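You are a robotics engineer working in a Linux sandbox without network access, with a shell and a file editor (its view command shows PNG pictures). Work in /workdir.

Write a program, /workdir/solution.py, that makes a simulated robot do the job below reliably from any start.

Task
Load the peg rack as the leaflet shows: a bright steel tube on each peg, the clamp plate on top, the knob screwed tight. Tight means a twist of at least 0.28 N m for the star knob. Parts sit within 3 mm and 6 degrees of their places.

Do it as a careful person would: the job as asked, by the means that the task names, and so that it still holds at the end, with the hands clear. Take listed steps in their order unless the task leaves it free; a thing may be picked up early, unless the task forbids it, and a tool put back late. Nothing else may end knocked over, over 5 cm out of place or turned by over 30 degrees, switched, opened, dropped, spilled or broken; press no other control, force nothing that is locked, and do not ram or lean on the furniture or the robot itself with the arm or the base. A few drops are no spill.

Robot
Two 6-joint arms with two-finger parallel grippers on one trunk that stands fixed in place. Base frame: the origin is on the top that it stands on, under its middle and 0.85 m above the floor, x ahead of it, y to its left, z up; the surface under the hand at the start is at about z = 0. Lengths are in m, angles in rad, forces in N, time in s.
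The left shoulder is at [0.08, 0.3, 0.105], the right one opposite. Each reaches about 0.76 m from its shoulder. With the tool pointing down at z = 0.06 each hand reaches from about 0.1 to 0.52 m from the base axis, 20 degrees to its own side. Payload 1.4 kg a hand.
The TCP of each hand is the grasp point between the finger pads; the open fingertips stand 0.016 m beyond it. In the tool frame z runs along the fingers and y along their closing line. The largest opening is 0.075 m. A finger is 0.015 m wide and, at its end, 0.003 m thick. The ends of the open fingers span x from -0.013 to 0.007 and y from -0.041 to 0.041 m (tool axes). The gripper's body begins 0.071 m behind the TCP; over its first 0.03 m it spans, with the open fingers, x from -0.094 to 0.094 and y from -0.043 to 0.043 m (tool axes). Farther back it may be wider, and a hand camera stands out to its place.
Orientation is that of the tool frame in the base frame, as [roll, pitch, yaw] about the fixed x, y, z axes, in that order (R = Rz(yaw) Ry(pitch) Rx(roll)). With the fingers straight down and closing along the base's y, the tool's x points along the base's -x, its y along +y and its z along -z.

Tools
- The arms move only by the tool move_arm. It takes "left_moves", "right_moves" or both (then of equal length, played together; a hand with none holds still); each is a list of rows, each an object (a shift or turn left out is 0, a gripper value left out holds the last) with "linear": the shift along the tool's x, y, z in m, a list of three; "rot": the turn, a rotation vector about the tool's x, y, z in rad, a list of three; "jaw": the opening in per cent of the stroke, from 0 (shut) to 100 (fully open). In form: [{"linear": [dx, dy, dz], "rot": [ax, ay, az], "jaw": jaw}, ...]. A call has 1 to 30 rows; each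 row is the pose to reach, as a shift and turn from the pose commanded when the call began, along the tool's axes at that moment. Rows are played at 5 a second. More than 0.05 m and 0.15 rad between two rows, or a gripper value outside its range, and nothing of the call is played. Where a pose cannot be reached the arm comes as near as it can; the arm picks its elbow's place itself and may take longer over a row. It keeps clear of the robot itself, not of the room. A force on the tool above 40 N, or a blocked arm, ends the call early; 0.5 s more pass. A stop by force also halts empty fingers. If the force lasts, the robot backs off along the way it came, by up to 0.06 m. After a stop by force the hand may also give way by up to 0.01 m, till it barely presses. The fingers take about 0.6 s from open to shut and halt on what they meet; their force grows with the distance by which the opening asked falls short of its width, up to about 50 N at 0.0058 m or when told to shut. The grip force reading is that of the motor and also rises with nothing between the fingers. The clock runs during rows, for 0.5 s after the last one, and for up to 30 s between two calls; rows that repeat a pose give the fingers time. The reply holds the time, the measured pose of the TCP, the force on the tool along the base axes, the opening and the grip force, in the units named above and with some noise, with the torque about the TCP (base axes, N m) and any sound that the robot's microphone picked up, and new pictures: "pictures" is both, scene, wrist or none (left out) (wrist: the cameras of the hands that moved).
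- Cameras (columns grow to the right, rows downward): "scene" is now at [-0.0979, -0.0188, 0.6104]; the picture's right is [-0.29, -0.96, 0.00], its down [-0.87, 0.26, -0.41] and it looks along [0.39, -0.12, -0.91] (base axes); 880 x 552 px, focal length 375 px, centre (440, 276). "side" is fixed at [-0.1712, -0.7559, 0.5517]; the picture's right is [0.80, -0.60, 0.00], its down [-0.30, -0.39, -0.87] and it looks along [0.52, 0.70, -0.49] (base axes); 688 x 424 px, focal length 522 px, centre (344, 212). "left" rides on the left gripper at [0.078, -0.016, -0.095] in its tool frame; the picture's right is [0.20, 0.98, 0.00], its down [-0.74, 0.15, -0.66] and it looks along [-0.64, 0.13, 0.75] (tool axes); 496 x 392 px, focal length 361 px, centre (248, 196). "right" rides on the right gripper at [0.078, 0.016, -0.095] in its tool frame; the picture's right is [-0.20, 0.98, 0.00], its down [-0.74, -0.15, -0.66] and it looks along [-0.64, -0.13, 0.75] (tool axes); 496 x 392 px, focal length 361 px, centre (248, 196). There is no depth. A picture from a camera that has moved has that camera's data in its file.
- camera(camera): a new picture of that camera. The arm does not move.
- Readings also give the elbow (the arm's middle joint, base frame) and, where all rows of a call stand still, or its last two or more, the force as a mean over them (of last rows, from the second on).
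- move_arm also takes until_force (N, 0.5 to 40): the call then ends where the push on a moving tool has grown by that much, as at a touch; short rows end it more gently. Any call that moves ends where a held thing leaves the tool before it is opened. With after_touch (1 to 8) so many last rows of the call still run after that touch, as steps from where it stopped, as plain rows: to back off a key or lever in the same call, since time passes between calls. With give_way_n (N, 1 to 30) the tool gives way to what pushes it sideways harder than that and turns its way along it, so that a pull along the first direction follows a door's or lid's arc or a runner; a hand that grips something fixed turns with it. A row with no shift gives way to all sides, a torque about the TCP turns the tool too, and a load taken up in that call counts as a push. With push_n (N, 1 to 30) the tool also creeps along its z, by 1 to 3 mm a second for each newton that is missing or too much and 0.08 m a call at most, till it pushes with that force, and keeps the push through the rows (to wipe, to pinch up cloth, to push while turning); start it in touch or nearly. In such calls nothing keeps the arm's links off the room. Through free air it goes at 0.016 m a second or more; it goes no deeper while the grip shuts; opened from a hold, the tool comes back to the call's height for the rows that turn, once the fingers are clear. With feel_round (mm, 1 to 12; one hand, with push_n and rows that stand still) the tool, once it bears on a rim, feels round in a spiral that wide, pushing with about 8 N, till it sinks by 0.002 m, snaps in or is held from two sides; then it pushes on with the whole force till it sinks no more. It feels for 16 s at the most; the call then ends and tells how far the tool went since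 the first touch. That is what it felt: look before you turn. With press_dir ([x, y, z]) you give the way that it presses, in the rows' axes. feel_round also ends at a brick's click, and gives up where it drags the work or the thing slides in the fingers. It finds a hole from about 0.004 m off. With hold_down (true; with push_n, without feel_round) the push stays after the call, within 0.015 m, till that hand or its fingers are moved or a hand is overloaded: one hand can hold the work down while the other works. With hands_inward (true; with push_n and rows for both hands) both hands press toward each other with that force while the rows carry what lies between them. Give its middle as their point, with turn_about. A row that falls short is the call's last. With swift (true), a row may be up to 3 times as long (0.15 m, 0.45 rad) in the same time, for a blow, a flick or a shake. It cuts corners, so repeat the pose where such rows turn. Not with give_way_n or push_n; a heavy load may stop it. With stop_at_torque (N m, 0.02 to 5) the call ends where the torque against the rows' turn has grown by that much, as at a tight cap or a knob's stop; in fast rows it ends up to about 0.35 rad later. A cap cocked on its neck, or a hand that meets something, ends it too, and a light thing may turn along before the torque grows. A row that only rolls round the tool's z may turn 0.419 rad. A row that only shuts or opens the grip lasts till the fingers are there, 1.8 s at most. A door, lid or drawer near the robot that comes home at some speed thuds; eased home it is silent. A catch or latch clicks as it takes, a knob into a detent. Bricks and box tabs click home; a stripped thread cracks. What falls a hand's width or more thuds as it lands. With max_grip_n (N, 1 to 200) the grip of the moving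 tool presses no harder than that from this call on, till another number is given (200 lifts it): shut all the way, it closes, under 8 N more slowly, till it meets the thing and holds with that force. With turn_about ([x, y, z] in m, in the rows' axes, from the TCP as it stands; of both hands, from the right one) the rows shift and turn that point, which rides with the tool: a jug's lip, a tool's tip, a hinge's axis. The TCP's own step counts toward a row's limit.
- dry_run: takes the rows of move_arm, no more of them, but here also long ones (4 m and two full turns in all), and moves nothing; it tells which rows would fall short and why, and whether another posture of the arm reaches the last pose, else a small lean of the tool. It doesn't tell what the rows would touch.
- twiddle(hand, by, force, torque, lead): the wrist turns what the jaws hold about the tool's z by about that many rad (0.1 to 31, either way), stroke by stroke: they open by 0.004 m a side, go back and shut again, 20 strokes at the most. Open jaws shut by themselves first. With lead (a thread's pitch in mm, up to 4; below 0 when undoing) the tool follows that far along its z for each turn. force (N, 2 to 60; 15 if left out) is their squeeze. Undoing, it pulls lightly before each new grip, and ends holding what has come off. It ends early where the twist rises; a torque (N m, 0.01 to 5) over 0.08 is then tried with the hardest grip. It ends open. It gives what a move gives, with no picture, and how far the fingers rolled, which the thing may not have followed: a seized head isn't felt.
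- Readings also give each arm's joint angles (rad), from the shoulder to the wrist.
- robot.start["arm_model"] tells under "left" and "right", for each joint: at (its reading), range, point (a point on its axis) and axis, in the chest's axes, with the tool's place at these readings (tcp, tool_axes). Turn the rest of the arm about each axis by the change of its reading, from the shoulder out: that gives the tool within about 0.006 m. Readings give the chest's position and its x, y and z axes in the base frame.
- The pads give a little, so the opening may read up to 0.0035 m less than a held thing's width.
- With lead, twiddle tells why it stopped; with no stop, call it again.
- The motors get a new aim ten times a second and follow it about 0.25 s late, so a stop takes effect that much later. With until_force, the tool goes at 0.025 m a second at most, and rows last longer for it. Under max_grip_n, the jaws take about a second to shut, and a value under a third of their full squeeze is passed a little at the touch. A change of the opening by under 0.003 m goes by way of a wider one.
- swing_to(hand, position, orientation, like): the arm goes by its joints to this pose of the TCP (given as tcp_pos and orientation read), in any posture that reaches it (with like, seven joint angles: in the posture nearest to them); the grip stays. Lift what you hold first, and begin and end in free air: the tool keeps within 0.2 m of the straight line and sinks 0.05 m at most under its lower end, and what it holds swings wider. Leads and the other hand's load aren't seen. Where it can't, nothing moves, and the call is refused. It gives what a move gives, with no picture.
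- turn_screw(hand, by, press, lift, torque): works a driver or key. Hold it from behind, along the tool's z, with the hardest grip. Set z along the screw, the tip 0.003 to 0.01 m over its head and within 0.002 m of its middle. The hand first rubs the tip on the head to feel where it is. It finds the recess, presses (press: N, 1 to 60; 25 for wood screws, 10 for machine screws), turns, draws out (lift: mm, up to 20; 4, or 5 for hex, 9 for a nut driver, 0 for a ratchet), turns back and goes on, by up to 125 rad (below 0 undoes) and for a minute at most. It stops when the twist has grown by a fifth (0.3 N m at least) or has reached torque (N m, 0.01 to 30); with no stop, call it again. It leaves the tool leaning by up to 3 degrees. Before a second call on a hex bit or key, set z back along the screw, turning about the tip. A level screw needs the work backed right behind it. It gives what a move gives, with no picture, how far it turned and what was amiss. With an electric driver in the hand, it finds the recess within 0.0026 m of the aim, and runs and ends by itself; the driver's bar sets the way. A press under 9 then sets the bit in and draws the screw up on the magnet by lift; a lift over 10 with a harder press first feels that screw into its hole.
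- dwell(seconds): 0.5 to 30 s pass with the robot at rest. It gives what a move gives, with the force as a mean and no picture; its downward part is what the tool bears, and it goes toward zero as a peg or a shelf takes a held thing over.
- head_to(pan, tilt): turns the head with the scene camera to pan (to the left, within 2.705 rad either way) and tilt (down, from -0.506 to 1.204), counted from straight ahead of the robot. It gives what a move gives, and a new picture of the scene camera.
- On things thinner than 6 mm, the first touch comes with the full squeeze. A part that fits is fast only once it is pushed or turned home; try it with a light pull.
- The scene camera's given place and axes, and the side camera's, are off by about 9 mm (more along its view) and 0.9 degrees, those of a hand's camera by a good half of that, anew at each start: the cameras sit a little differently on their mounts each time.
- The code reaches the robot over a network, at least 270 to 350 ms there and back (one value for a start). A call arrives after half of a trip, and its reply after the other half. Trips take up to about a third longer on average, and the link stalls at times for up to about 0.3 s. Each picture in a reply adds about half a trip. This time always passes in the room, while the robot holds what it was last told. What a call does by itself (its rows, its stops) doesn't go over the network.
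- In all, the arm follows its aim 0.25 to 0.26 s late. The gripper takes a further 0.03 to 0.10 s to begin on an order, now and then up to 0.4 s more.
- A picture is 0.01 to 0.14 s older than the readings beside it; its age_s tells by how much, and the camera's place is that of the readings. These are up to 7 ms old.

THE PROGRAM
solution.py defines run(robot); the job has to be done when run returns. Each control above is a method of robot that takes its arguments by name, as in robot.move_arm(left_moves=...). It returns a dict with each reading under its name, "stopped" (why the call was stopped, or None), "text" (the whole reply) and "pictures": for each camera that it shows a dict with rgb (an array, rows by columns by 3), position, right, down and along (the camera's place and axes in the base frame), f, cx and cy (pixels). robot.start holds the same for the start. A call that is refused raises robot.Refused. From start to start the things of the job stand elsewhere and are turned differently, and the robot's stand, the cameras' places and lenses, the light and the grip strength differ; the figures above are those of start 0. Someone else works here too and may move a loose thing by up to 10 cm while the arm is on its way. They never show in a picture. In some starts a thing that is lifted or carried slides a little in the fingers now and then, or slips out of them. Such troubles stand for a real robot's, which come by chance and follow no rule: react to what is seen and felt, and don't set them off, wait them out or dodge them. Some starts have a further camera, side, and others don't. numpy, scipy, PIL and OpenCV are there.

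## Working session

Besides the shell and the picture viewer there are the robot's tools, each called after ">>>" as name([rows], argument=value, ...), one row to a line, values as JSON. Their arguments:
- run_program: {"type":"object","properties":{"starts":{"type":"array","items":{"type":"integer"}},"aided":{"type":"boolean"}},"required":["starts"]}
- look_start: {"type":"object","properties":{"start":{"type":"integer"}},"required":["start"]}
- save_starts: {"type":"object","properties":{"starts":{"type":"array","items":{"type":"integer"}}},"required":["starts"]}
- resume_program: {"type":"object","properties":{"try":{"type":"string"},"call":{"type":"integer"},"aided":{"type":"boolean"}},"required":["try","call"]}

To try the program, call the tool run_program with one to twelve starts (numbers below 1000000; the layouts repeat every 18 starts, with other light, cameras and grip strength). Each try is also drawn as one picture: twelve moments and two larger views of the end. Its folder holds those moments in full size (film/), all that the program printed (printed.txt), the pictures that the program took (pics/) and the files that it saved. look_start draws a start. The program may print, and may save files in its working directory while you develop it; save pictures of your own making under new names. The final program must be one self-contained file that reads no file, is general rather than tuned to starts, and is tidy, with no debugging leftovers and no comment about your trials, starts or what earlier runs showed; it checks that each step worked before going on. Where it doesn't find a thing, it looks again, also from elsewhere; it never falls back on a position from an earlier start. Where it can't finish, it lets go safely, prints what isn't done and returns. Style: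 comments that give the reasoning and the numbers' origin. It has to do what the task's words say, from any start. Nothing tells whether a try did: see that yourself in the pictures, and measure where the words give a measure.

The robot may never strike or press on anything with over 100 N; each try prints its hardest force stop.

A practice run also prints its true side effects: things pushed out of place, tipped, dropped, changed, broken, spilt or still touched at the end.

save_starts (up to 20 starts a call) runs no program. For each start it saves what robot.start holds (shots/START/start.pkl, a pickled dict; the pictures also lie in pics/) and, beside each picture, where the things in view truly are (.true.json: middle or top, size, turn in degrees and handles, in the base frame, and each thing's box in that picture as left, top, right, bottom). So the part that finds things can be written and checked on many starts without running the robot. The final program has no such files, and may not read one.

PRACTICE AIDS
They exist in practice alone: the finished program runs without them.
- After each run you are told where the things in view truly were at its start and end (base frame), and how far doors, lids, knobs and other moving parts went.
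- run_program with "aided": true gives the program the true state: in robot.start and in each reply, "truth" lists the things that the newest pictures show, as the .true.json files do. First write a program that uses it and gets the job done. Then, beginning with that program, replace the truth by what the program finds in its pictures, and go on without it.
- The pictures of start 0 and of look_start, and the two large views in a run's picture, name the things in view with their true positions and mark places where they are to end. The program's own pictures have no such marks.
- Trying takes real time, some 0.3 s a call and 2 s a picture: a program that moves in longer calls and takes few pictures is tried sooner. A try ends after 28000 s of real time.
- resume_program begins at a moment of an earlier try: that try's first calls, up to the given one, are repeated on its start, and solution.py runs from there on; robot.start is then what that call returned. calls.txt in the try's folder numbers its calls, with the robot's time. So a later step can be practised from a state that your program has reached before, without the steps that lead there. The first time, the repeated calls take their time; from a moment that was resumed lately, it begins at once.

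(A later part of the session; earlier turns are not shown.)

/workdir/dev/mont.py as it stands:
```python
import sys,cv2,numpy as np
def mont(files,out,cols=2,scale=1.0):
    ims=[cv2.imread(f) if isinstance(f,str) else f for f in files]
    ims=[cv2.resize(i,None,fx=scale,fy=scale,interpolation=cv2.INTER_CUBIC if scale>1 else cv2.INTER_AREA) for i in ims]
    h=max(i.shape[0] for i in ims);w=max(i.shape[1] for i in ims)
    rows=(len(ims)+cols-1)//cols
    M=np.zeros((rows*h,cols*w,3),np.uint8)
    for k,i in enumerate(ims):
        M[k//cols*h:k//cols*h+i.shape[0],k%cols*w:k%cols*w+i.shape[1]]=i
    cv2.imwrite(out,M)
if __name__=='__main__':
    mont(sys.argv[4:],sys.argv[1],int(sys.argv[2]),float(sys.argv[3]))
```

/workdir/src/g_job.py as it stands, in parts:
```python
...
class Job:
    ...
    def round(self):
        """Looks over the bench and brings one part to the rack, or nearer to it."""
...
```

>>> run_program(starts=[54,58,59,62,76,63,81,61,65,60,66,69], aided=true)

```text
start 54: the program ran to its end; ended at 3195 s after 661 calls; force stops 0; side effects: pendant was pushed out of place; stop button was changed; picture: runs/028_start54/film.png
truly, at the start (base frame, m): bright tube middle [0.406, 0.294, 0.016], turned 98.0 degrees; bright tube middle [0.349, 0.134, 0.042], turned 24.0 degrees; bright tube middle [0.404, 0.192, 0.03], turned -31.0 degrees; bright tube middle [0.136, -0.126, 0.03], turned -39.0 degrees; bright tube middle [0.253, 0.265, 0.042], turned -19.0 degrees; bright tube middle [0.173, 0.014, 0.03], turned -85.0 degrees; clamp plate middle [0.275, -0.2, 0.031], turned -70.0 degrees; star knob middle [0.163, -0.373, 0.016], turned 125.0 degrees; black cylinder middle [0.461, -0.136, 0.059], turned 58.0 degrees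; black cylinder middle [0.41, -0.083, 0.059], turned 21.0 degrees; black cylinder middle [0.512, -0.081, 0.059], turned 95.0 degrees; emergency stop button middle [0.287, 0.536, 0.145], slid to 0.0 (shut 0.0, open 0.005); black cylinder middle [0.563, 0.078, 0.059], turned -90.0 degrees; black cylinder middle [0.46, -0.03, 0.059], turned -16.0 degrees; black cylinder middle [0.509, 0.024, 0.059], turned -53.0 degrees; bath rack leaflet middle [0.707, -0.264, 0.133], turned -92.0 degrees
truly, at the end (base frame, m): bright tube middle [0.319, -0.054, 0.052], turned -56.0 degrees; bright tube middle [0.274, 0.02, 0.052], turned 5.0 degrees; bright tube middle [0.232, -0.054, 0.052], turned -82.0 degrees; bright tube middle [0.275, -0.08, 0.052], turned -58.0 degrees; bright tube middle [0.319, -0.005, 0.052], turned 118.0 degrees; bright tube middle [0.232, -0.005, 0.052], turned -99.0 degrees; clamp plate middle [0.276, -0.03, 0.091], turned -30.0 degrees; star knob middle [0.372, 0.077, 0.021], turned 90.0 degrees
truly, parts that move: emergency stop button slides from 0 (shut) to 5 (open) mm: 0 at the start, 0 to 5 on the way, 5 at the end; loose back film margin turns from -100 (shut) to 100 (open) degrees: -0 at the start, -0.2 to -0 on the way, -0.2 at the end; loose front film margin turns from -100 (shut) to 100 (open) degrees: 0.1 at the start, -12.6 to 0.2 on the way, -12.5 at the end
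Setback: test drop
Setback: the tube is not as it was seen
Setback: test drop
Setback: test drop
Setback: the star knob is not seen on the rack
Setback: no hand can bring the star knob to the rack
Setback: no hand can bring the star knob to the rack
Setback: no hand can bring the star knob to the rack
Setback: the star knob cannot be gripped as it lies
Setback: no hand can bring the star knob to the rack
Setback: the star knob cannot be gripped as it lies
Setback: no hand can bring the star knob to the rack
Setback: the left arm was stopped: it does not follow its rows
Setback: the right arm was stopped: it does not follow its rows
Setback: the fingers missed the star knob
Setback: the star knob is not as it was seen
Setback: the star knob is not as it was seen
Setback: the star knob is not as it was seen
Setback: the star knob is not as it was seen
Setback: the star knob is not as it was seen
Not done: the knob is not tight. Not on the rack: 1 star knob

start 58: the program ran to its end; ended at 1203 s after 422 calls; force stops 0; side effects: none; picture: runs/028_start58/film.png
truly, at the start (base frame, m): bright tube middle [0.387, 0.138, 0.03], turned -143.0 degrees; bright tube middle [0.136, -0.158, 0.03], turned 171.0 degrees; bright tube middle [0.38, 0.241, 0.03], turned 115.0 degrees; bright tube middle [0.146, 0.053, 0.016], turned 97.0 degrees; bright tube middle [0.397, -0.054, 0.03], turned 17.0 degrees; bright tube middle [0.33, 0.047, 0.042], turned -89.0 degrees; clamp plate middle [0.328, -0.384, 0.026], turned -90.0 degrees; star knob middle [0.178, -0.387, 0.019], turned 42.0 degrees; black cylinder middle [0.461, -0.186, 0.059], turned 58.0 degrees; black cylinder middle [0.41, -0.133, 0.059], turned 21.0 degrees; black cylinder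 middle [0.512, -0.131, 0.059], turned 95.0 degrees; black cylinder middle [0.46, -0.08, 0.059], turned -16.0 degrees; peg rack middle [0.275, -0.08, 0.069], turned -90.0 degrees; teach pendant middle [0.379, 0.572, 0.101], turned -90.0 degrees; green kit board middle [0.275, -0.08, 0.006], turned -90.0 degrees; red fixture board middle [0.478, 0.544, 0.072], turned -88.0 degrees
truly, at the end (base frame, m): bright tube middle [0.318, -0.055, 0.052], turned -163.0 degrees; bright tube middle [0.23, -0.105, 0.052], turned 151.0 degrees; bright tube middle [0.274, -0.13, 0.052], turned 26.0 degrees; bright tube middle [0.318, -0.106, 0.052], turned 12.0 degrees; bright tube middle [0.231, -0.055, 0.052], turned -12.0 degrees; bright tube middle [0.274, -0.03, 0.052], turned -100.0 degrees; clamp plate middle [0.274, -0.08, 0.091], turned -90.0 degrees; star knob middle [0.274, -0.08, 0.126], turned 154.0 degrees
truly, parts that move: loose back film margin turns from -100 (shut) to 100 (open) degrees: -0 at the start, -0 to -0 on the way, -0 at the end; emergency stop button slides from 0 (shut) to 5 (open) mm: 0 at the start, 0 to 0 on the way, 0 at the end; loose front film margin turns from -100 (shut) to 100 (open) degrees: 0.1 at the start, 0.1 to 0.1 on the way, 0.1 at the end
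Setback: the tube is not as it was seen
The rack is loaded and the knob is tight.

start 59: the program ran to its end; ended at 1716 s after 359 calls; force stops 0; side effects: none; picture: runs/028_start59/film.png
truly, at the start (base frame, m): bright tube middle [0.172, 0.193, 0.03], turned 123.0 degrees; bright tube middle [0.147, -0.033, 0.03], turned -179.0 degrees; bright tube middle [0.396, 0.24, 0.03], turned 12.0 degrees; bright tube middle [0.417, 0.123, 0.03], turned -177.0 degrees; bright tube middle [0.153, 0.025, 0.03], turned -144.0 degrees; bright tube middle [0.253, 0.33, 0.03], turned -38.0 degrees; clamp plate middle [0.204, -0.196, 0.028], turned 1.0 degrees; star knob middle [0.33, -0.187, 0.028], turned -57.0 degrees; black cylinder middle [0.461, -0.136, 0.059], turned 58.0 degrees; black cylinder middle [0.41, -0.083, 0.059], turned 21.0 degrees; black cylinder middle [0.512, -0.081, 0.059], turned 95.0 degrees; emergency stop button middle [0.287, 0.536, 0.145], slid to 0.0 (shut 0.0, open 0.005); black cylinder middle [0.563, 0.078, 0.059], turned -90.0 degrees; black cylinder middle [0.46, -0.03, 0.059], turned -16.0 degrees; black cylinder middle [0.509, 0.024, 0.059], turned -53.0 degrees; peg rack middle [0.275, -0.03, 0.069], turned -90.0 degrees
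truly, at the end (base frame, m): bright tube middle [0.318, -0.005, 0.052], turned 91.0 degrees; bright tube middle [0.275, -0.081, 0.052], turned 153.0 degrees; bright tube middle [0.272, 0.071, 0.033], turned 11.0 degrees; bright tube middle [0.318, -0.055, 0.052], turned 175.0 degrees; bright tube middle [0.232, -0.005, 0.052], turned -150.0 degrees; bright tube middle [0.232, -0.054, 0.052], turned -159.0 degrees; clamp plate middle [0.204, -0.196, 0.028], turned 1.0 degrees; star knob middle [0.33, -0.187, 0.028], turned -57.0 degrees
truly, parts that move: emergency stop button slides from 0 (shut) to 5 (open) mm: 0 at the start, 0 to 0 on the way, 0 at the end; loose back film margin turns from -100 (shut) to 100 (open) degrees: -0 at the start, -0 to -0 on the way, -0 at the end; loose front film margin turns from -100 (shut) to 100 (open) degrees: 0.1 at the start, 0.1 to 0.1 on the way, 0.1 at the end
Setback: test drop
Setback: the tube is not seen on the rack
Setback: the tube is not as it was seen
Setback: the tube is not as it was seen
Setback: the tube is not as it was seen
Setback: the tube is not as it was seen
Setback: the tube is not as it was seen
Setback: the tube is not as it was seen
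Setback: the tube is not as it was seen
Setback: the tube is not as it was seen
Setback: the tube is not as it was seen
Setback: the tube is not as it was seen
Setback: the right arm was stopped: it does not follow its rows
Setback: the tube is not as it was seen
Setback: the right arm was stopped: it does not follow its rows
Setback: no tube was found
Setback: the tube is not as it was seen
Setback: the tube is not as it was seen
Setback: the tube is not as it was seen
Setback: the tube is not as it was seen
Not done: the knob is not tight. Not on the rack: 1 tube, 1 clamp plate, 1 star knob

start 62: the program ran to its end; ended at 1040 s after 381 calls; force stops 0; side effects: none; picture: runs/028_start62/film.png
truly, at the start (base frame, m): bright tube middle [0.378, 0.109, 0.03], turned 87.0 degrees; bright tube middle [0.143, 0.162, 0.03], turned 2.0 degrees; bright tube middle [0.198, 0.213, 0.042], turned -50.0 degrees; bright tube middle [0.399, 0.198, 0.03], turned 125.0 degrees; bright tube middle [0.275, 0.096, 0.042], turned -178.0 degrees; bright tube middle [0.167, -0.048, 0.03], turned 130.0 degrees; clamp plate middle [0.345, -0.204, 0.028], turned -1.0 degrees; star knob middle [0.296, -0.382, 0.016], turned -161.0 degrees; black cylinder middle [0.461, -0.136, 0.059], turned 58.0 degrees; black cylinder middle [0.41, -0.083, 0.059], turned 21.0 degrees; black cylinder middle [0.512, -0.081, 0.059], turned 95.0 degrees; emergency stop button middle [0.287, 0.536, 0.145], slid to 0.0 (shut 0.0, open 0.005); black cylinder middle [0.563, 0.078, 0.059], turned -90.0 degrees; black cylinder middle [0.46, -0.03, 0.059], turned -16.0 degrees; black cylinder middle [0.509, 0.024, 0.059], turned -53.0 degrees; peg rack middle [0.275, -0.03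, 0.069], turned -90.0 degrees
truly, at the end (base frame, m): bright tube middle [0.274, 0.02, 0.052], turned 66.0 degrees; bright tube middle [0.273, -0.079, 0.052], turned -39.0 degrees; bright tube middle [0.318, -0.055, 0.052], turned -94.0 degrees; bright tube middle [0.318, -0.006, 0.052], turned 95.0 degrees; bright tube middle [0.231, -0.054, 0.052], turned 161.0 degrees; bright tube middle [0.231, -0.004, 0.052], turned 139.0 degrees; clamp plate middle [0.274, -0.029, 0.091], turned 29.0 degrees; star knob middle [0.274, -0.03, 0.126], turned -111.0 degrees
truly, parts that move: emergency stop button slides from 0 (shut) to 5 (open) mm: 0 at the start, 0 to 0 on the way, 0 at the end; loose back film margin turns from -100 (shut) to 100 (open) degrees: -0 at the start, -0 to -0 on the way, -0 at the end
Setback: test drop
Setback: test drop
The rack is loaded and the knob is tight.

start 76: the program ran to its end; ended at 1216 s after 419 calls; force stops 0; side effects: none; picture: runs/028_start76/film.png
truly, at the start (base frame, m): bright tube middle [0.387, 0.138, 0.03], turned -143.0 degrees; bright tube middle [0.136, -0.158, 0.03], turned 171.0 degrees; bright tube middle [0.38, 0.241, 0.03], turned 115.0 degrees; bright tube middle [0.146, 0.053, 0.016], turned 97.0 degrees; bright tube middle [0.397, -0.054, 0.03], turned 17.0 degrees; bright tube middle [0.33, 0.047, 0.042], turned -89.0 degrees; clamp plate middle [0.328, -0.384, 0.026], turned -90.0 degrees; star knob middle [0.178, -0.387, 0.019], turned 42.0 degrees; black cylinder middle [0.461, -0.186, 0.059], turned 58.0 degrees; black cylinder middle [0.41, -0.133, 0.059], turned 21.0 degrees; black cylinder middle [0.512, -0.131, 0.059], turned 95.0 degrees; emergency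 stop button middle [0.287, 0.486, 0.145], slid to 0.0 (shut 0.0, open 0.005); black cylinder middle [0.46, -0.08, 0.059], turned -16.0 degrees; peg rack middle [0.275, -0.08, 0.069], turned -90.0 degrees; teach pendant middle [0.379, 0.572, 0.101], turned -90.0 degrees; green kit board middle [0.275, -0.08, 0.006], turned -90.0 degrees
truly, at the end (base frame, m): bright tube middle [0.231, -0.055, 0.052], turned 177.0 degrees; bright tube middle [0.273, -0.131, 0.052], turned 151.0 degrees; bright tube middle [0.231, -0.104, 0.052], turned -40.0 degrees; bright tube middle [0.317, -0.107, 0.052], turned 12.0 degrees; bright tube middle [0.317, -0.056, 0.052], turned 55.0 degrees; bright tube middle [0.275, -0.031, 0.052], turned -100.0 degrees; clamp plate middle [0.274, -0.081, 0.091], turned -151.0 degrees; star knob middle [0.274, -0.08, 0.126], turned 8.0 degrees
truly, parts that move: emergency stop button slides from 0 (shut) to 5 (open) mm: 0 at the start, 0 to 0 on the way, 0 at the end; loose back film margin turns from -100 (shut) to 100 (open) degrees: -0 at the start, -0 to -0 on the way, -0 at the end; loose front film margin turns from -100 (shut) to 100 (open) degrees: 0.1 at the start, 0.1 to 0.1 on the way, 0.1 at the end
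The rack is loaded and the knob is tight.

start 63: the program ran to its end; ended at 1196 s after 420 calls; force stops 0; side effects: none; picture: runs/028_start63/film.png
truly, at the start (base frame, m): bright tube middle [0.405, -0.211, 0.03], turned -23.0 degrees; bright tube middle [0.333, -0.074, 0.016], turned -177.0 degrees; bright tube middle [0.224, -0.077, 0.03], turned -28.0 degrees; bright tube middle [0.389, -0.391, 0.03], turned 19.0 degrees; bright tube middle [0.142, -0.184, 0.03], turned 40.0 degrees; bright tube middle [0.175, -0.275, 0.03], turned 149.0 degrees; clamp plate middle [0.165, -0.595, 0.026], turned 95.0 degrees; star knob middle [0.287, -0.77, 0.021], turned 8.0 degrees; teach pendant middle [0.379, 0.222, 0.101], turned -90.0 degrees; black cylinder middle [0.509, -0.376, 0.059], turned -53.0 degrees; loose front film margin middle [0.283, 0.211, 0.072], turned to 0.1 degrees (shut -100.0, open 100.0); black cylinder middle [0.46, -0.43, 0.059], turned -16.0 degrees; black cylinder middle [0.563, -0.322, 0.059], turned -90.0 degrees; red fixture board middle [0.478, 0.194, 0.072], turned -88.0 degrees; emergency stop button middle [0.287, 0.136, 0.145], slid to 0.0 (shut 0.0, open 0.005); loose back film margin middle [0.423, 0.101, 0.169], turned to -0.0 degrees (shut -100.0, open 100.0)
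truly, at the end (base frame, m): bright tube middle [0.317, -0.406, 0.052], turned -63.0 degrees; bright tube middle [0.316, -0.456, 0.052], turned 53.0 degrees; bright tube middle [0.273, -0.48, 0.052], turned -118.0 degrees; bright tube middle [0.23, -0.455, 0.052], turned 139.0 degrees; bright tube middle [0.23, -0.404, 0.052], turned 10.0 degrees; bright tube middle [0.274, -0.38, 0.052], turned 130.0 degrees; clamp plate middle [0.273, -0.43, 0.091], turned 149.0 degrees; star knob middle [0.274, -0.43, 0.126], turned 169.0 degrees
truly, parts that move: loose front film margin turns from -100 (shut) to 100 (open) degrees: 0.1 at the start, 0.1 to 0.1 on the way, 0.1 at the end; emergency stop button slides from 0 (shut) to 5 (open) mm: 0 at the start, 0 to 0 on the way, 0 at the end; loose back film margin turns from -100 (shut) to 100 (open) degrees: -0 at the start, -0 to -0 on the way, -0 at the end
Setback: the right arm was stopped: stopped in row 12 (right hand): the held thing left the tool; the commanded pose is now the measured one
Setback: the tube is not seen on the rack
The rack is loaded and the knob is tight.

start 81: the program ran to its end; ended at 1106 s after 390 calls; force stops 0; side effects: none; picture: runs/028_start81/film.png
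truly, at the start (base frame, m): bright tube middle [0.405, -0.211, 0.03], turned -23.0 degrees; bright tube middle [0.333, -0.074, 0.016], turned -177.0 degrees; bright tube middle [0.224, -0.077, 0.03], turned -28.0 degrees; bright tube middle [0.389, -0.391, 0.03], turned 19.0 degrees; bright tube middle [0.142, -0.184, 0.03], turned 40.0 degrees; bright tube middle [0.175, -0.275, 0.03], turned 149.0 degrees; clamp plate middle [0.165, -0.595, 0.026], turned 95.0 degrees; star knob middle [0.287, -0.77, 0.021], turned 8.0 degrees; teach pendant middle [0.379, 0.222, 0.101], turned -90.0 degrees; black cylinder middle [0.509, -0.376, 0.059], turned -53.0 degrees; loose front film margin middle [0.283, 0.211, 0.072], turned to 0.1 degrees (shut -100.0, open 100.0); black cylinder middle [0.46, -0.43, 0.059], turned -16.0 degrees; black cylinder middle [0.563, -0.322, 0.059], turned -90.0 degrees; red fixture board middle [0.478, 0.194, 0.072], turned -88.0 degrees; emergency stop button middle [0.287, 0.136, 0.145], slid to 0.0 (shut 0.0, open 0.005); loose back film margin middle [0.423, 0.101, 0.169], turned to -0.0 degrees (shut -100.0, open 100.0)
truly, at the end (base frame, m): bright tube middle [0.318, -0.405, 0.052], turned -63.0 degrees; bright tube middle [0.317, -0.455, 0.052], turned 75.0 degrees; bright tube middle [0.274, -0.48, 0.052], turned -127.0 degrees; bright tube middle [0.231, -0.454, 0.052], turned -71.0 degrees; bright tube middle [0.231, -0.405, 0.052], turned 9.0 degrees; bright tube middle [0.274, -0.38, 0.052], turned 163.0 degrees; clamp plate middle [0.274, -0.43, 0.091], turned 149.0 degrees; star knob middle [0.275, -0.43, 0.126], turned 173.0 degrees
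truly, parts that move: loose front film margin turns from -100 (shut) to 100 (open) degrees: 0.1 at the start, 0.1 to 0.1 on the way, 0.1 at the end; emergency stop button slides from 0 (shut) to 5 (open) mm: 0 at the start, 0 to 0 on the way, 0 at the end; loose back film margin turns from -100 (shut) to 100 (open) degrees: -0 at the start, -0 to -0 on the way, -0 at the end
Setback: the tube is not as it was seen
The rack is loaded and the knob is tight.

start 61: the program ran to its end; ended at 1260 s after 431 calls; force stops 0; side effects: none; picture: runs/028_start61/film.png
truly, at the start (base frame, m): bright tube middle [0.354, 0.161, 0.016], turned -87.0 degrees; bright tube middle [0.265, 0.313, 0.042], turned 8.0 degrees; bright tube middle [0.301, 0.377, 0.03], turned -32.0 degrees; bright tube middle [0.108, -0.105, 0.03], turned -49.0 degrees; bright tube middle [0.112, 0.155, 0.016], turned 101.0 degrees; bright tube middle [0.101, 0.092, 0.03], turned -114.0 degrees; clamp plate middle [0.225, -0.15, 0.031], turned -70.0 degrees; star knob middle [0.182, -0.33, 0.016], turned 72.0 degrees; black cylinder middle [0.513, 0.128, 0.059], turned -90.0 degrees; black cylinder middle [0.411, -0.086, 0.059], turned 58.0 degrees; black cylinder middle [0.459, 0.074, 0.059], turned -53.0 degrees; bath rack leaflet middle [0.646, -0.218, 0.133], turned -93.0 degrees; black cylinder middle [0.36, -0.033, 0.059], turned 21.0 degrees; black cylinder middle [0.462, -0.031, 0.059], turned 95.0 degrees; black cylinder middle [0.41, 0.02, 0.059], turned -16.0 degrees; wooden dowel middle [0.273, 0.59, 0.049], turned -55.0 degrees
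truly, at the end (base frame, m): bright tube middle [0.267, -0.004, 0.052], turned -1.0 degrees; bright tube middle [0.225, 0.071, 0.052], turned -47.0 degrees; bright tube middle [0.181, -0.004, 0.052], turned 178.0 degrees; bright tube middle [0.224, -0.029, 0.052], turned -30.0 degrees; bright tube middle [0.268, 0.045, 0.052], turned 158.0 degrees; bright tube middle [0.181, 0.046, 0.052], turned 85.0 degrees; clamp plate middle [0.225, 0.021, 0.091], turned -30.0 degrees; star knob middle [0.225, 0.021, 0.126], turned -170.0 degrees
truly, parts that move: loose back film margin turns from -100 (shut) to 100 (open) degrees: -0 at the start, -0 to -0 on the way, -0 at the end; emergency stop button slides from 0 (shut) to 5 (open) mm: 0 at the start, 0 to 0 on the way, 0 at the end; loose front film margin turns from -100 (shut) to 100 (open) degrees: 0.1 at the start, 0.1 to 0.1 on the way, 0.1 at the end
Setback: the tube is not as it was seen
The rack is loaded and the knob is tight.

start 65: the program ran to its end; ended at 1127 s after 406 calls; force stops 0; side effects: none; picture: runs/028_start65/film.png
truly, at the start (base frame, m): bright tube middle [0.403, 0.071, 0.03], turned 7.0 degrees; bright tube middle [0.167, 0.306, 0.016], turned 43.0 degrees; bright tube middle [0.142, 0.217, 0.03], turned 28.0 degrees; bright tube middle [0.295, 0.333, 0.016], turned 4.0 degrees; bright tube middle [0.407, 0.265, 0.03], turned -66.0 degrees; bright tube middle [0.167, 0.127, 0.03], turned 158.0 degrees; clamp plate middle [0.312, -0.199, 0.031], turned -178.0 degrees; star knob middle [0.166, -0.095, 0.016], turned 173.0 degrees; black cylinder middle [0.461, -0.136, 0.059], turned 58.0 degrees; black cylinder middle [0.41, -0.083, 0.059],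 turned 21.0 degrees; black cylinder middle [0.512, -0.081, 0.059], turned 95.0 degrees; emergency stop button middle [0.287, 0.536, 0.145], slid to 0.0 (shut 0.0, open 0.005); black cylinder middle [0.563, 0.078, 0.059], turned -90.0 degrees; black cylinder middle [0.46, -0.03, 0.059], turned -16.0 degrees; black cylinder middle [0.509, 0.024, 0.059], turned -53.0 degrees; peg rack middle [0.275, -0.03, 0.069], turned -90.0 degrees
truly, at the end (base frame, m): bright tube middle [0.317, -0.006, 0.052], turned -3.0 degrees; bright tube middle [0.315, -0.056, 0.052], turned 166.0 degrees; bright tube middle [0.274, 0.02, 0.052], turned 67.0 degrees; bright tube middle [0.272, -0.08, 0.052], turned 51.0 degrees; bright tube middle [0.23, -0.004, 0.052], turned -126.0 degrees; bright tube middle [0.229, -0.054, 0.052], turned 153.0 degrees; clamp plate middle [0.273, -0.03, 0.091], turned -152.0 degrees; star knob middle [0.273, -0.03, 0.126], turned 74.0 degrees
truly, parts that move: emergency stop button slides from 0 (shut) to 5 (open) mm: 0 at the start, 0 to 0 on the way, 0 at the end; loose back film margin turns from -100 (shut) to 100 (open) degrees: -0 at the start, -0 to -0 on the way, -0 at the end; loose front film margin turns from -100 (shut) to 100 (open) degrees: 0.1 at the start, 0.1 to 0.1 on the way, 0.1 at the end; control box main switch turns from 0 (shut) to 90 (open) degrees: 0 at the start, 0 to 0 on the way, 0 at the end; blue reset key slides from 0 (shut) to 2 (open) mm: -0 at the start, -0 to -0 on the way, -0 at the end
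The rack is loaded and the knob is tight.

start 60: the program ran to its end; ended at 982 s after 364 calls; force stops 0; side effects: none; picture: runs/028_start60/film.png
truly, at the start (base frame, m): bright tube middle [0.201, 0.509, 0.03], turned -89.0 degrees; bright tube middle [0.151, 0.458, 0.03], turned -58.0 degrees; bright tube middle [0.383, 0.242, 0.03], turned -112.0 degrees; bright tube middle [0.324, 0.358, 0.042], turned 62.0 degrees; bright tube middle [0.287, 0.538, 0.03], turned 158.0 degrees; bright tube middle [0.309, 0.445, 0.042], turned -134.0 degrees; clamp plate middle [0.164, -0.002, 0.026], turned 130.0 degrees; star knob middle [0.209, -0.183, 0.016], turned -3.0 degrees; black cylinder middle [0.509, 0.224, 0.059], turned -53.0 degrees; black cylinder middle [0.46, 0.17, 0.059], turned -16.0 degrees; black cylinder middle [0.563, 0.278, 0.059], turned -90.0 degrees; black cylinder middle [0.41, 0.117, 0.059], turned 21.0 degrees; peg rack middle [0.275, 0.17, 0.069], turned -90.0 degrees; green kit board middle [0.275, 0.17, 0.006], turned -90.0 degrees; black cylinder middle [0.512, 0.119, 0.059], turned 95.0 degrees; black cylinder middle [0.461, 0.064, 0.059], turned 58.0 degrees
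truly, at the end (base frame, m): bright tube middle [0.23, 0.146, 0.052], turned 173.0 degrees; bright tube middle [0.23, 0.196, 0.052], turned -146.0 degrees; bright tube middle [0.317, 0.195, 0.052], turned -121.0 degrees; bright tube middle [0.275, 0.22, 0.052], turned 33.0 degrees; bright tube middle [0.316, 0.145, 0.052], turned 103.0 degrees; bright tube middle [0.273, 0.12, 0.052], turned 156.0 degrees; clamp plate middle [0.274, 0.171, 0.091], turned -151.0 degrees; star knob middle [0.274, 0.17, 0.126], turned 27.0 degrees
truly, parts that move: loose back film margin turns from -100 (shut) to 100 (open) degrees: -0 at the start, -0 to -0 on the way, -0 at the end; emergency stop button slides from 0 (shut) to 5 (open) mm: 0 at the start, 0 to 0 on the way, 0 at the end; loose front film margin turns from -100 (shut) to 100 (open) degrees: 0.1 at the start, 0.1 to 0.1 on the way, 0.1 at the end
The rack is loaded and the knob is tight.

start 66: the program ran to its end; ended at 1039 s after 370 calls; force stops 0; side effects: none; picture: runs/028_start66/film.png
truly, at the start (base frame, m): bright tube middle [0.373, 0.038, 0.03], turned 58.0 degrees; bright tube middle [0.165, 0.02, 0.03], turned 149.0 degrees; bright tube middle [0.198, 0.227, 0.03], turned 161.0 degrees; bright tube middle [0.335, 0.224, 0.03], turned -168.0 degrees; bright tube middle [0.178, 0.136, 0.03], turned 38.0 degrees; bright tube middle [0.407, 0.097, 0.03], turned -102.0 degrees; clamp plate middle [0.216, -0.333, 0.031], turned 33.0 degrees; star knob middle [0.239, -0.501, 0.016], turned -69.0 degrees; black cylinder middle [0.461, -0.236, 0.059], turned 58.0 degrees; black cylinder middle [0.41, -0.183, 0.059], turned 21.0 degrees; black cylinder middle [0.512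, -0.181, 0.059], turned 95.0 degrees; wooden dowel middle [0.323, 0.44, 0.049], turned -55.0 degrees; emergency stop button middle [0.287, 0.436, 0.145], slid to 0.0 (shut 0.0, open 0.005); black cylinder middle [0.46, -0.13, 0.059], turned -16.0 degrees; teach pendant middle [0.379, 0.522, 0.101], turned -90.0 degrees; peg rack middle [0.275, -0.13, 0.069], turned -90.0 degrees
truly, at the end (base frame, m): bright tube middle [0.23, -0.105, 0.052], turned 28.0 degrees; bright tube middle [0.274, -0.081, 0.052], turned 120.0 degrees; bright tube middle [0.317, -0.156, 0.052], turned 101.0 degrees; bright tube middle [0.273, -0.181, 0.052], turned 92.0 degrees; bright tube middle [0.317, -0.106, 0.052], turned -15.0 degrees; bright tube middle [0.23, -0.154, 0.052], turned -143.0 degrees; clamp plate middle [0.273, -0.13, 0.091], turned 90.0 degrees; star knob middle [0.274, -0.13, 0.126], turned 4.0 degrees
truly, parts that move: emergency stop button slides from 0 (shut) to 5 (open) mm: 0 at the start, 0 to 0 on the way, 0 at the end; loose back film margin turns from -100 (shut) to 100 (open) degrees: -0 at the start, -0 to -0 on the way, -0 at the end; loose front film margin turns from -100 (shut) to 100 (open) degrees: 0.1 at the start, 0.1 to 0.1 on the way, 0.1 at the end
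The rack is loaded and the knob is tight.

start 69: the program ran to its end; ended at 1192 s after 413 calls; force stops 0; side effects: none; picture: runs/028_start69/film.png
truly, at the start (base frame, m): bright tube middle [0.382, 0.049, 0.03], turned 81.0 degrees; bright tube middle [0.315, 0.259, 0.03], turned 110.0 degrees; bright tube middle [0.152, 0.12, 0.03], turned -57.0 degrees; bright tube middle [0.346, 0.121, 0.042], turned -131.0 degrees; bright tube middle [0.139, 0.003, 0.03], turned -25.0 degrees; bright tube middle [0.405, 0.134, 0.03], turned 158.0 degrees; clamp plate middle [0.275, -0.25, 0.031], turned -70.0 degrees; star knob middle [0.331, -0.382, 0.028], turned 158.0 degrees; black cylinder middle [0.461, -0.186, 0.059], turned 58.0 degrees; loose back film margin middle [0.423, 0.451, 0.169], turned to -0.0 degrees (shut -100.0, open 100.0); black cylinder middle [0.41, -0.133, 0.059], turned 21.0 degrees; black cylinder middle [0.512, -0.131, 0.059], turned 95.0 degrees; emergency stop button middle [0.287, 0.486, 0.145], slid to 0.0 (shut 0.0, open 0.005); black cylinder middle [0.46, -0.08, 0.059], turned -16.0 degrees; peg rack middle [0.275, -0.08, 0.069], turned -90.0 degrees; teach pendant middle [0.379, 0.572, 0.101], turned -90.0 degrees
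truly, at the end (base frame, m): bright tube middle [0.317, -0.055, 0.052], turned 58.0 degrees; bright tube middle [0.273, -0.13, 0.052], turned 60.0 degrees; bright tube middle [0.317, -0.106, 0.052], turned 35.0 degrees; bright tube middle [0.274, -0.03, 0.052], turned -158.0 degrees; bright tube middle [0.231, -0.056, 0.052], turned -45.0 degrees; bright tube middle [0.23, -0.105, 0.052], turned 123.0 degrees; clamp plate middle [0.273, -0.08, 0.091], turned -31.0 degrees; star knob middle [0.274, -0.08, 0.126], turned -150.0 degrees
truly, parts that move: loose back film margin turns from -100 (shut) to 100 (open) degrees: -0 at the start, -0 to -0 on the way, -0 at the end; emergency stop button slides from 0 (shut) to 5 (open) mm: 0 at the start, 0 to 0 on the way, 0 at the end; control box main switch turns from 0 (shut) to 90 (open) degrees: 0 at the start, 0 to 0 on the way, 0 at the end; loose front film margin turns from -100 (shut) to 100 (open) degrees: 0.1 at the start, 0.1 to 0.1 on the way, 0.1 at the end
Setback: the right arm was stopped: stopped in row 1 (right hand): the held thing left the tool; the commanded pose is now the measured one
Setback: the left arm was stopped: it does not follow its rows
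Setback: the tube is not as it was seen
Setback: the tube is not as it was seen
The rack is loaded and the knob is tight.
```

```bash
cd /workdir; grep -E "MODE|OVERTURN|DROP" runs/028_*/log.txt | cut -c1-170; awk '/DROP star/{f=1} f' runs/028_start54/log.txt | grep -v -E "route| at |mount|rack \[|sight|load" | sed 's/  */ /g; s/array//g; s/\[ /[/g' | cut -c1-210 | head -90
```

```text
runs/028_start54/log.txt:  0     0 MODE 54
runs/028_start54/log.txt: 70   265 DROP tube [ 0.279 -0.087  0.08 ]
runs/028_start54/log.txt:197   685 DROP clamp plate [ 0.28  -0.038  0.139]
runs/028_start54/log.txt:219   776 DROP star knob [ 0.28  -0.037  0.185]
runs/028_start58/log.txt:  0     0 MODE 58
runs/028_start58/log.txt: 12    80 OVERTURN None
runs/028_start59/log.txt:  0     0 MODE 59
runs/028_start59/log.txt: 64   250 DROP tube [0.279 0.032 0.119]
runs/028_start60/log.txt:  0     0 MODE None
runs/028_start61/log.txt:  0     0 MODE None
runs/028_start62/log.txt:  0     0 MODE 62
runs/028_start62/log.txt:149   482 DROP clamp plate [ 0.344 -0.177  0.093]
runs/028_start62/log.txt:182   600 DROP star knob [ 0.333 -0.314  0.105]
runs/028_start63/log.txt:  0     0 MODE None
runs/028_start65/log.txt:  0     0 MODE None
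runs/028_start66/log.txt:  0     0 MODE None
runs/028_start69/log.txt:  0     0 MODE None
runs/028_start76/log.txt:  0     0 MODE None
runs/028_start81/log.txt:  0     0 MODE None
219 776 DROP star knob [0.28 -0.037 0.185]
220 778 REPLY move_arm None ['heard: thud']
220 778 SETBACK test drop
223 788 survey []
229 821 SETBACK the star knob is not seen on the rack
232 832 survey [('st', ([0.383, 0.08 , 0.016]), 0.92)]
235 850 again True [(0.91, ([0.7, 1.8, 3.2]), ([-0.68, -0.59, 0.43]))]
235 850 SETBACK no hand can bring the star knob to the rack
239 883 survey [('st', ([0.383, 0.08 , 0.016]), 0.83)]
242 898 again True [(1.08, ([-0.4, 2.1, 5. ]), ([-0.67, -0.74, -0. ]))]
242 898 SETBACK no hand can bring the star knob to the rack
246 930 survey [('stL', ([0.379, 0.079, 0.021]), 0.73)]
248 943 again True [(0.69, ([4.8, 1.7, 0.1]), ([-0.64, -0.77, -0. ]))]
248 943 SETBACK no hand can bring the star knob to the rack
251 972 survey [('st', ([0.383, 0.08 , 0.016]), 0.63)]
253 984 again True [(0.52, ([-10. , -2.1, 5. ]), ([0.99, -0.07, -0.09]))]
253 984 PLAN star knob left [0.373 0.078 0.021] [1. -0.1 -0.1] -> False [0.239 -0.177 0.031] [0.8 -0.5 0.4] (6.33, 1.03, 0.38, -110) [-0.62 0.33 1.64 0.95 -0.13 -0.53] [-1.33 0.51 1.49 0.52 -0.54 -0.64]
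254 1008 again True [(0.56, ([8.6, 2.5, -0.6]), ([-0.67, -0.74, -0. ]))]
254 1008 SETBACK the star knob cannot be gripped as it lies
258 1023 survey [('stL!', ([0.382, 0.08 , 0.02 ]), 0.63)]
258 1023 SETBACK no hand can bring the star knob to the rack
259 1042 survey [('stL', ([0.377, 0.08 , 0.021]), 0.54)]
261 1054 again True [(0.88, ([-15.5, 12.6, 11.7]), ([0.2 , -0.98, -0.05]))]
261 1054 PLAN star knob left [0.361 0.093 0.033] [0.2 -1. -0. ] -> False [0.239 -0.177 0.031] [0.8 -0.5 0.4] (6.53, 0.89, 0.67, -110) [-0.49 0.39 1.52 1.17 0.34 0.83] [-1.33 0.51 1.49 0.52 -0.54 -0.64]
262 1081 again True [(0.82, ([21.4, -12.1, -12. ]), ([-0.66, -0.75, -0. ]))]
262 1081 SETBACK the star knob cannot be gripped as it lies
266 1097 survey [('stL!', ([0.383, 0.081, 0.021]), 0.54)]
266 1097 SETBACK no hand can bring the star knob to the rack
267 1120 survey []
269 1133 again True []
270 1140 REPLY move_arm None ['left hand out of reach, approached as far as the arm can: row 19 (row 19: the arm would meet the other arm; short by 0.013 m and 0.07 rad)']
271 1141 SETBACK the left arm was stopped: it does not follow its rows
275 1153 survey []
278 1169 again True []
280 1180 scan left 190 []
284 1198 REPLY move_arm None ['right hand out of reach, approached as far as the arm can: row 1 (row 1: the arm would meet the other arm; short by 0.009 m and 0.052 rad)']
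285 1199 SETBACK the right arm was stopped: it does not follow its rows
289 1211 survey []
291 1228 scan left 197 []
295 1247 scan right 171 []
297 1257 scan right 147 []
300 1274 scan left 130 []
304 1296 scan right 119 []
309 1318 scan left 107 []
314 1337 scan right 99 []
318 1358 scan left 93 []
322 1378 scan right 89 []
326 1396 scan left 77 []
328 1406 scan left 75 []
333 1431 scan right 67 []
338 1450 scan left 52 [(([0.36, 0.07, 0.03]), 0.68)]
338 1450 PLAN star knob left [0.36 0.07 0.03] [0. 0.9 0.5] -> False [0.239 -0.177 0.028] [0. 0. 1.] (9.97, 6.82, 0.53, 18) [-0.33 0.07 2.06 0.68 0.72 1.31] [-1.4 0.86 0.86 1.36 -0.3 1.75]
340 1490 again True [(0.39, ([0.9, -2.2, 0.7]), ([0. , 0.88, 0.47]))]
340 1490 replan (9.74, 6.58, 0.53, 18) [-4. 4. 17. -35. 12. -25.]
341 1496 again True [(0.45, ([1.3, -1.1, 1.1]), ([0.04, 0.89, 0.46]))]
341 1496 replan (9.11, 5.96, 0.53, 18) [-1. 3. 0. 29. -12. 28.]
344 1506 grip 0.0185 49.9
344 1506 SETBACK the fingers missed the star knob
349 1521 survey []
351 1539 again True []
353 1554 scan left 196 []
357 1572 scan right 170 []
359 1582 scan right 146 []
362 1600 scan left 129 []
366 1620 scan right 119 []
371 1643 scan left 107 []
376 1662 scan right 99 []
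380 1683 scan left 93 []
384 1703 scan right 89 []
388 1721 scan left 78 []
390 1732 scan left 76 []
395 1752 scan right 68 []
400 1771 scan left 52 [(([0.36 , 0.077, 0.031]), 0.74)]
400 1771 PLAN star knob left [0.36 0.077 0.031] [0.7 -0.7 0. ] -> False [0.159 0.043 0.019] [-0. -0.9 0.4] (9.75, 3.7, 0.99, -90) [-0.64 0.54 1.29 1.28 0.01 0.1 ] [-1.16 -0.2 2.26 0.66 0.18 0.37]
402 1810 again True [(0.44, ([0.5, 1. , 3.3]), ([0.88, -0.47, 0.05]))]
402 1810 replan (8.61, 2.55, 0.99, -90) [-1. 2. 14. -13. -25. -245.]
403 1818 again True [(0.48, ([1.1, -8.6, -1.3]), ([0.87, 0.5 , 0.01]))]
403 1818 replan (10.69, 4.61, 0.99, -90) [-3. -2. -0. -31. 38. -1016.]
404 1828 again True []
404 1828 SETBACK the star knob is not as it was seen
408 1844 survey []
411 1862 scan left 189 []
415 1881 scan right 163 []
417 1891 scan right 139 []
420 1909 scan left 122 []
424 1930 scan right 112 []
429 1952 scan left 102 []
434 1971 scan right 94 []
438 1991 scan left 88 []
442 2010 scan right 84 []
```

```bash
cd /workdir; awk '$1>442' runs/028_start54/log.txt | grep -v -E "route| at |mount|rack \[|sight|load|scan [a-z]* [0-9]* \[\]" | sed 's/  */ /g; s/array//g; s/\[ /[/g' | cut -c1-210 | head -60; python3 - <<'E'
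import pickle,numpy as np
T=pickle.load(open('/workdir/runs/028_start54/trail.pkl','rb'))
last=None
for i,(n,kw,r) in enumerate(T):
    for t in r.get('truth') or []:
        if t['name'] in('teach pendant','emergency stop button'):
            c=(t['name'],np.round(t['centre'],3).tolist())
            if t['name'][0]=='t' and c!=last: print(i+1,c);last=c
for i,(n,kw,r) in enumerate(T):
    for h in('left','right'):
        if np.linalg.norm(r[h+'_ft_force'])>22: print(i+1,h,r[h+'_ft_force'],r[h+'_tcp_pos'],r['text'][:0])
E
```

```text
481 2218 scan left 0 [(([0.427, 0.494, 0.019]), 0.49)]
481 2218 PLAN star knob left [0.427 0.494 0.019] [-0.4 -0.8 0.4] -> False [0.239 -0.177 0.028] [0. 0. 1.] (87.63, 84.36, 0.56, 18) [0.32 0.02 2.24 0.2 -0.48 -0.72] [-1.4 0.86 0.86 1.36 -0.3 1.75]
482 2252 REPLY move_arm None ['heard: click']
484 2263 again True []
484 2263 SETBACK the star knob is not as it was seen
490 2287 survey []
539 2525 scan left 52 [(([0.358, 0.076, 0.032]), 0.73)]
539 2525 PLAN star knob right [0.358 0.076 0.032] [0.7 -0.7 0. ] -> False [0.159 -0.117 0.019] [0.5 -0.8 0.4] (7.73, 2.34, 0.42, 90) [1. 0.71 1.06 1.23 0.03 -1.39] [1.4 0.22 1.99 1.3 0.28 -0.64]
543 2569 again True []
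543 2569 SETBACK the star knob is not as it was seen
547 2587 survey []
596 2824 scan left 51 [(([0.359, 0.079, 0.032]), 0.61)]
596 2824 PLAN star knob right [0.359 0.079 0.032] [0.7 -0.7 -0. ] -> False [0.239 -0.177 0.034] [-0.9 0.5 0. ] (8.18, 2.27, 0.33, -90) [0.8 0.68 1.1 1.21 -0.02 1.59] [0.83 -0.23 2.23 1.17 -0.01 -1.78]
601 2866 again True []
601 2866 SETBACK the star knob is not as it was seen
605 2883 survey []
654 3130 scan left 48 [(([0.358, 0.077, 0.032]), 0.52)]
654 3130 PLAN star knob right [0.358 0.077 0.032] [0.8 -0.7 0. ] -> False [0.159 -0.117 0.019] [-0.5 0.8 0.4] (10.28, 4.07, 0.4, -90) [0.82 0.68 1.09 1.22 0.02 1.53] [0.95 -0.3 2.33 0.95 -0.42 -1.1 ]
658 3178 again True []
658 3178 SETBACK the star knob is not as it was seen
661 3195 cpu 763
134 ('teach pendant', [0.379, 0.622, 0.101])
482 ('teach pendant', [0.381, 0.624, 0.101])
483 ('teach pendant', [0.441, 0.663, 0.101])
482 left [-10.7, -7.1, 18.7] [0.2658, 0.5385, 0.1693] 
```

```bash
cd /workdir; awk '/DROP/{f=1} f' runs/028_start59/log.txt | grep -v -E "route| at |mount|rack \[|sight|load|scan [a-z]* [0-9]* \[\]" | sed 's/  */ /g; s/array//g; s/\[ /[/g' | grep -A400 -m1 "PLAN tube.*0.27[0-9] 0.0[5-9]" | cut -c1-150 | head -24; ls runs/028_start59 | grep -E "again|survey" | sed -n 18,40p | tr '\n' ' '; echo; ls runs/028_start54 | grep -E "^d(23|24|25|26|48)" | tr '\n' ' '; echo; dev/C 028_start69 4 170
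```

```text
145 510 PLAN tube left [0.277 0.084 0.028] [-0.1 1. -0. ] -> False [0.241 0.237 0.028] [0.5 0.9 0. ] (5.64, 0.86, 0.54, 70) [-0.65 0. 2. 0.96 0.33 0.7
146 524 again True []
146 524 SETBACK the tube is not as it was seen
150 537 survey [('st', ([0.339, -0.181, 0.028]), 1.07), ('cl', ([0.21 , -0.191, 0.03 ]), 0.97), ('tuL', ([0.28 , 0.081, 0.028]), 1.23)]
152 548 again True [(1.13, ([-4. , 2.5, 0.1]), ([-0.11, 0.99, -0. ]))]
152 548 PLAN tube left [0.276 0.083 0.028] [-0.1 1. -0. ] -> False [0.241 0.157 0.042] [0. 0. 1.] (7.01, 4.07, 0.76, 59) [-0.53 -0.13 2.18 0.82 0.5 0.
153 564 again True []
153 564 SETBACK the tube is not as it was seen
157 577 survey [('st', ([0.339, -0.181, 0.028]), 1.07), ('cl', ([0.21 , -0.191, 0.03 ]), 0.97), ('tuL', ([0.28 , 0.081, 0.028]), 1.15)]
160 589 again True [(1.1, ([-1.8, 0.9, -0. ]), ([-0.17, 0.99, -0. ]))]
160 589 PLAN tube left [0.278 0.082 0.028] [-0.2 1. -0. ] -> False [0.241 0.157 0.042] [0. 0. 1.] (8.69, 5.68, 0.83, 59) [-0.54 -0.14 2.19 0.78 0.47 0
162 610 again True []
162 610 SETBACK the tube is not as it was seen
166 622 survey [('st', ([0.339, -0.181, 0.028]), 1.07), ('cl', ([0.21 , -0.191, 0.03 ]), 0.97), ('tuL', ([0.279, 0.081, 0.028]), 1.03)]
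169 634 again True [(1.09, ([-3.6, 3.7, -0.2]), ([-0.18, 0.98, -0. ]))]
169 634 PLAN tube left [0.276 0.084 0.028] [-0.2 1. -0. ] -> False [0.281 0.137 0.028] [1. 0. 0.] (9.91, 4.57, 1.07, -110) [-0.66 -0.01 2.02 0.94 0.31
171 654 again True []
171 654 SETBACK the tube is not as it was seen
175 667 survey [('st', ([0.339, -0.181, 0.028]), 1.07), ('cl', ([0.21 , -0.191, 0.03 ]), 0.97), ('tuL', ([0.28 , 0.081, 0.028]), 0.94)]
178 679 again True [(0.99, ([-4.7, 1.5, -0.1]), ([-0.17, 0.99, 0. ]))]
178 679 PLAN tube left [0.275 0.082 0.028] [-0.2 1. 0. ] -> False [0.281 0.117 0.042] [0. 0. 1.] (10.68, 8.37, 0.42, 50) [-0.44 -0.24 2.34 0.66 0.63 0
180 699 again True []
180 699 SETBACK the tube is not as it was seen
184 711 survey [('st', ([0.339, -0.181, 0.028]), 1.07), ('cl', ([0.21 , -0.191, 0.03 ]), 0.97), ('tuL', ([0.279, 0.081, 0.028]), 0.86)]
d125_again.jpg d126_again.jpg d143_survey.jpg d145_again.jpg d146_again.jpg d150_survey.jpg d152_again.jpg d153_again.jpg d157_survey.jpg d160_again.jpg d162_again.jpg d166_survey.jpg d169_again.jpg d171_again.jpg d175_survey.jpg d178_again.jpg d180_again.jpg d184_survey.jpg d187_again.jpg d189_again.jpg d193_survey.jpg d196_again.jpg d198_again.jpg 
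d232_survey.jpg d235_again.jpg d239_survey.jpg d242_again.jpg d246_survey.jpg d248_again.jpg d251_survey.jpg d253_again.jpg d254_again.jpg d258_survey.jpg d259_survey.jpg d261_again.jpg d262_again.jpg d266_survey.jpg d267_survey.jpg d269_again.jpg d481_scan.jpg d484_again.jpg 
 35 159 PLAN tube right [0.149 0.137 0.03 ] [-0. 0. 1.] -> True [0.275 -0.012 0.052] [0. 0. 1.] (0.4, 0.33, 0.01, 0) [1.46 0.58 1.15 1.41 0.01 -1.8 ] [0.97 0.42 1.36 1.36
   41 184 again True [(0.9, ([2.1, 0.4, 0.4]), ([0.01, -0.01, 1. ]))]
   41 184 replan (0.59, 0.52, 0.01, 0) [2. 0. 2. 7. -2. 16.]
   45 192 grip 0.0311 58.9
   47 196 REPLY move_arm stopped in row 1 (right hand): the held thing left the tool; the commanded pose is now the measured one []
   48 197 SETBACK the right arm was stopped: stopped in row 1 (right hand): the held thing left the tool; the commanded pose is now the measured one
115 402 PLAN tube left [0.313 0.28 0.03 ] [-0. 0. 1.] -> True [0.276 -0.112 0.052] [0. 0. 1.] (0.87, 0.26, 0.49, -18) [-0.12 -0.17 2.08 0.98 0.07 0.22] [-1.08 0.8 0.75 1.
  130 446 over [0.1 1.1 -1.1]
  131 448 down 0.012 0.0126 [0.2 -0.5 -15.4] [7.1, -11.5, 1.9]
  132 451 down -0.004 0.0003 [-0.3 -0.5 -27.7] [6.0, -11.2, 2.6]
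  133 453 REPLY move_arm None ["left hand out of reach, approached as far as the arm can: row 1 (row 1: the arm can't take that pose from this posture; short by 0.0 m and 0
  134 454 SETBACK the left arm was stopped: it does not follow its rows
147 504 PLAN tube left [0.137 0.098 0.016] [0.2 1. 0. ] -> False [0.275 0.098 0.028] [1. 0. 0.] (5.75, 0.63, 0.39, -90) [-1.26 0.02 2.02 1.15 0. 0.53] [-0.68 0.32 1.66 1.
  149 523 again True [(0.4, ([2. , -5.4, 0.1]), ([0.21, 0.98, -0. ]))]
  149 523 replan (5.84, 0.72, 0.39, -90) [-6. 3. 16. 2. -2. -2.]
  150 526 again True [(0.35, ([1.4, 8.8, 13.8]), ([0.01, -0. , 1. ]))]
  150 526 SETBACK the tube is not as it was seen
154 539 PLAN tube right [0.14 0.101 0.029] [0. -0. 1.] -> True [0.319 -0.087 0.052] [0. 0. 1.] (1.18, 0.25, 0.89, -9) [1.37 0.46 1.31 1.23 -0.09 -0.48] [0.67 0.22 1.62 1.
  156 559 again True [(0.83, ([-1.9, -7.8, -14.2]), ([0.21, 0.98, 0. ]))]
  156 559 SETBACK the tube is not as it was seen
```

```bash
cd /workdir; rm -f /tmp/m.png; python3 dev/mont.py /tmp/m.png 3 0.5 runs/028_start59/d145_again.jpg runs/028_start59/d146_again.jpg runs/028_start59/d153_again.jpg runs/028_start54/d235_again.jpg runs/028_start54/d254_again.jpg runs/028_start54/d481_scan.jpg; python3 - <<'E'
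import pickle
T=pickle.load(open('/workdir/runs/028_start69/trail.pkl','rb'))
for i in (131,132): n,kw,r=T[i];print(kw['left_moves'][0],len(kw['left_moves']),r['text'][:330],r['left_joint angles'])
E
```

```text
{'linear': [0.0009328645032770089, -5.821332508876287e-05, 0.0030730502525641995], 'rot': [1.6407370455851181e-06, -4.363783508817195e-06, -7.500410131039013e-07]} 6 time_s: 450.6
left_tcp_pos: [0.2798, -0.1191, 0.0778]
left_orientation: [-3.133, 0.278, 1.937]
left_ft_force: [6.0, -11.2, 2.6]
left_ft_torque: [0.1, 0.1, -0.02]
left_finger_gap: 0.0311
left_gripper_force: 58.9
left_joint angles: [1.084, 0.744, 0.0, 0.981, 1.141, 1.529, -0.115]
left_elbow: [0.1557, 0.1194, 0.2987]
right_tcp_pos: [1.084, 0.744, 0.0, 0.981, 1.141, 1.529, -0.115]
{'linear': [5.551115123125783e-17, -2.7755575615628914e-17, 1.3877787807814457e-17], 'rot': [-1.0298278125191908e-17, 9.902014663099098e-18, 2.3534123230587973e-17], 'jaw': 52.0} 3 time_s: 453.4
left_tcp_pos: [0.2807, -0.1187, 0.0773]
left_orientation: [-3.135, 0.276, 1.937]
left_ft_force: [0.8, -0.5, 0.4]
left_mean force: [0.54, -0.89, 0.41]
left_ft_torque: [-0.01, 0.02, -0.03]
left_finger_gap: 0.0391
left_gripper_force: 0.0
left_joint angles: [1.082, 0.747, 0.0, 0.977, 1.145, 1.531, -0.117]
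left_elbow: [ [1.082, 0.747, 0.0, 0.977, 1.145, 1.531, -0.117]
```

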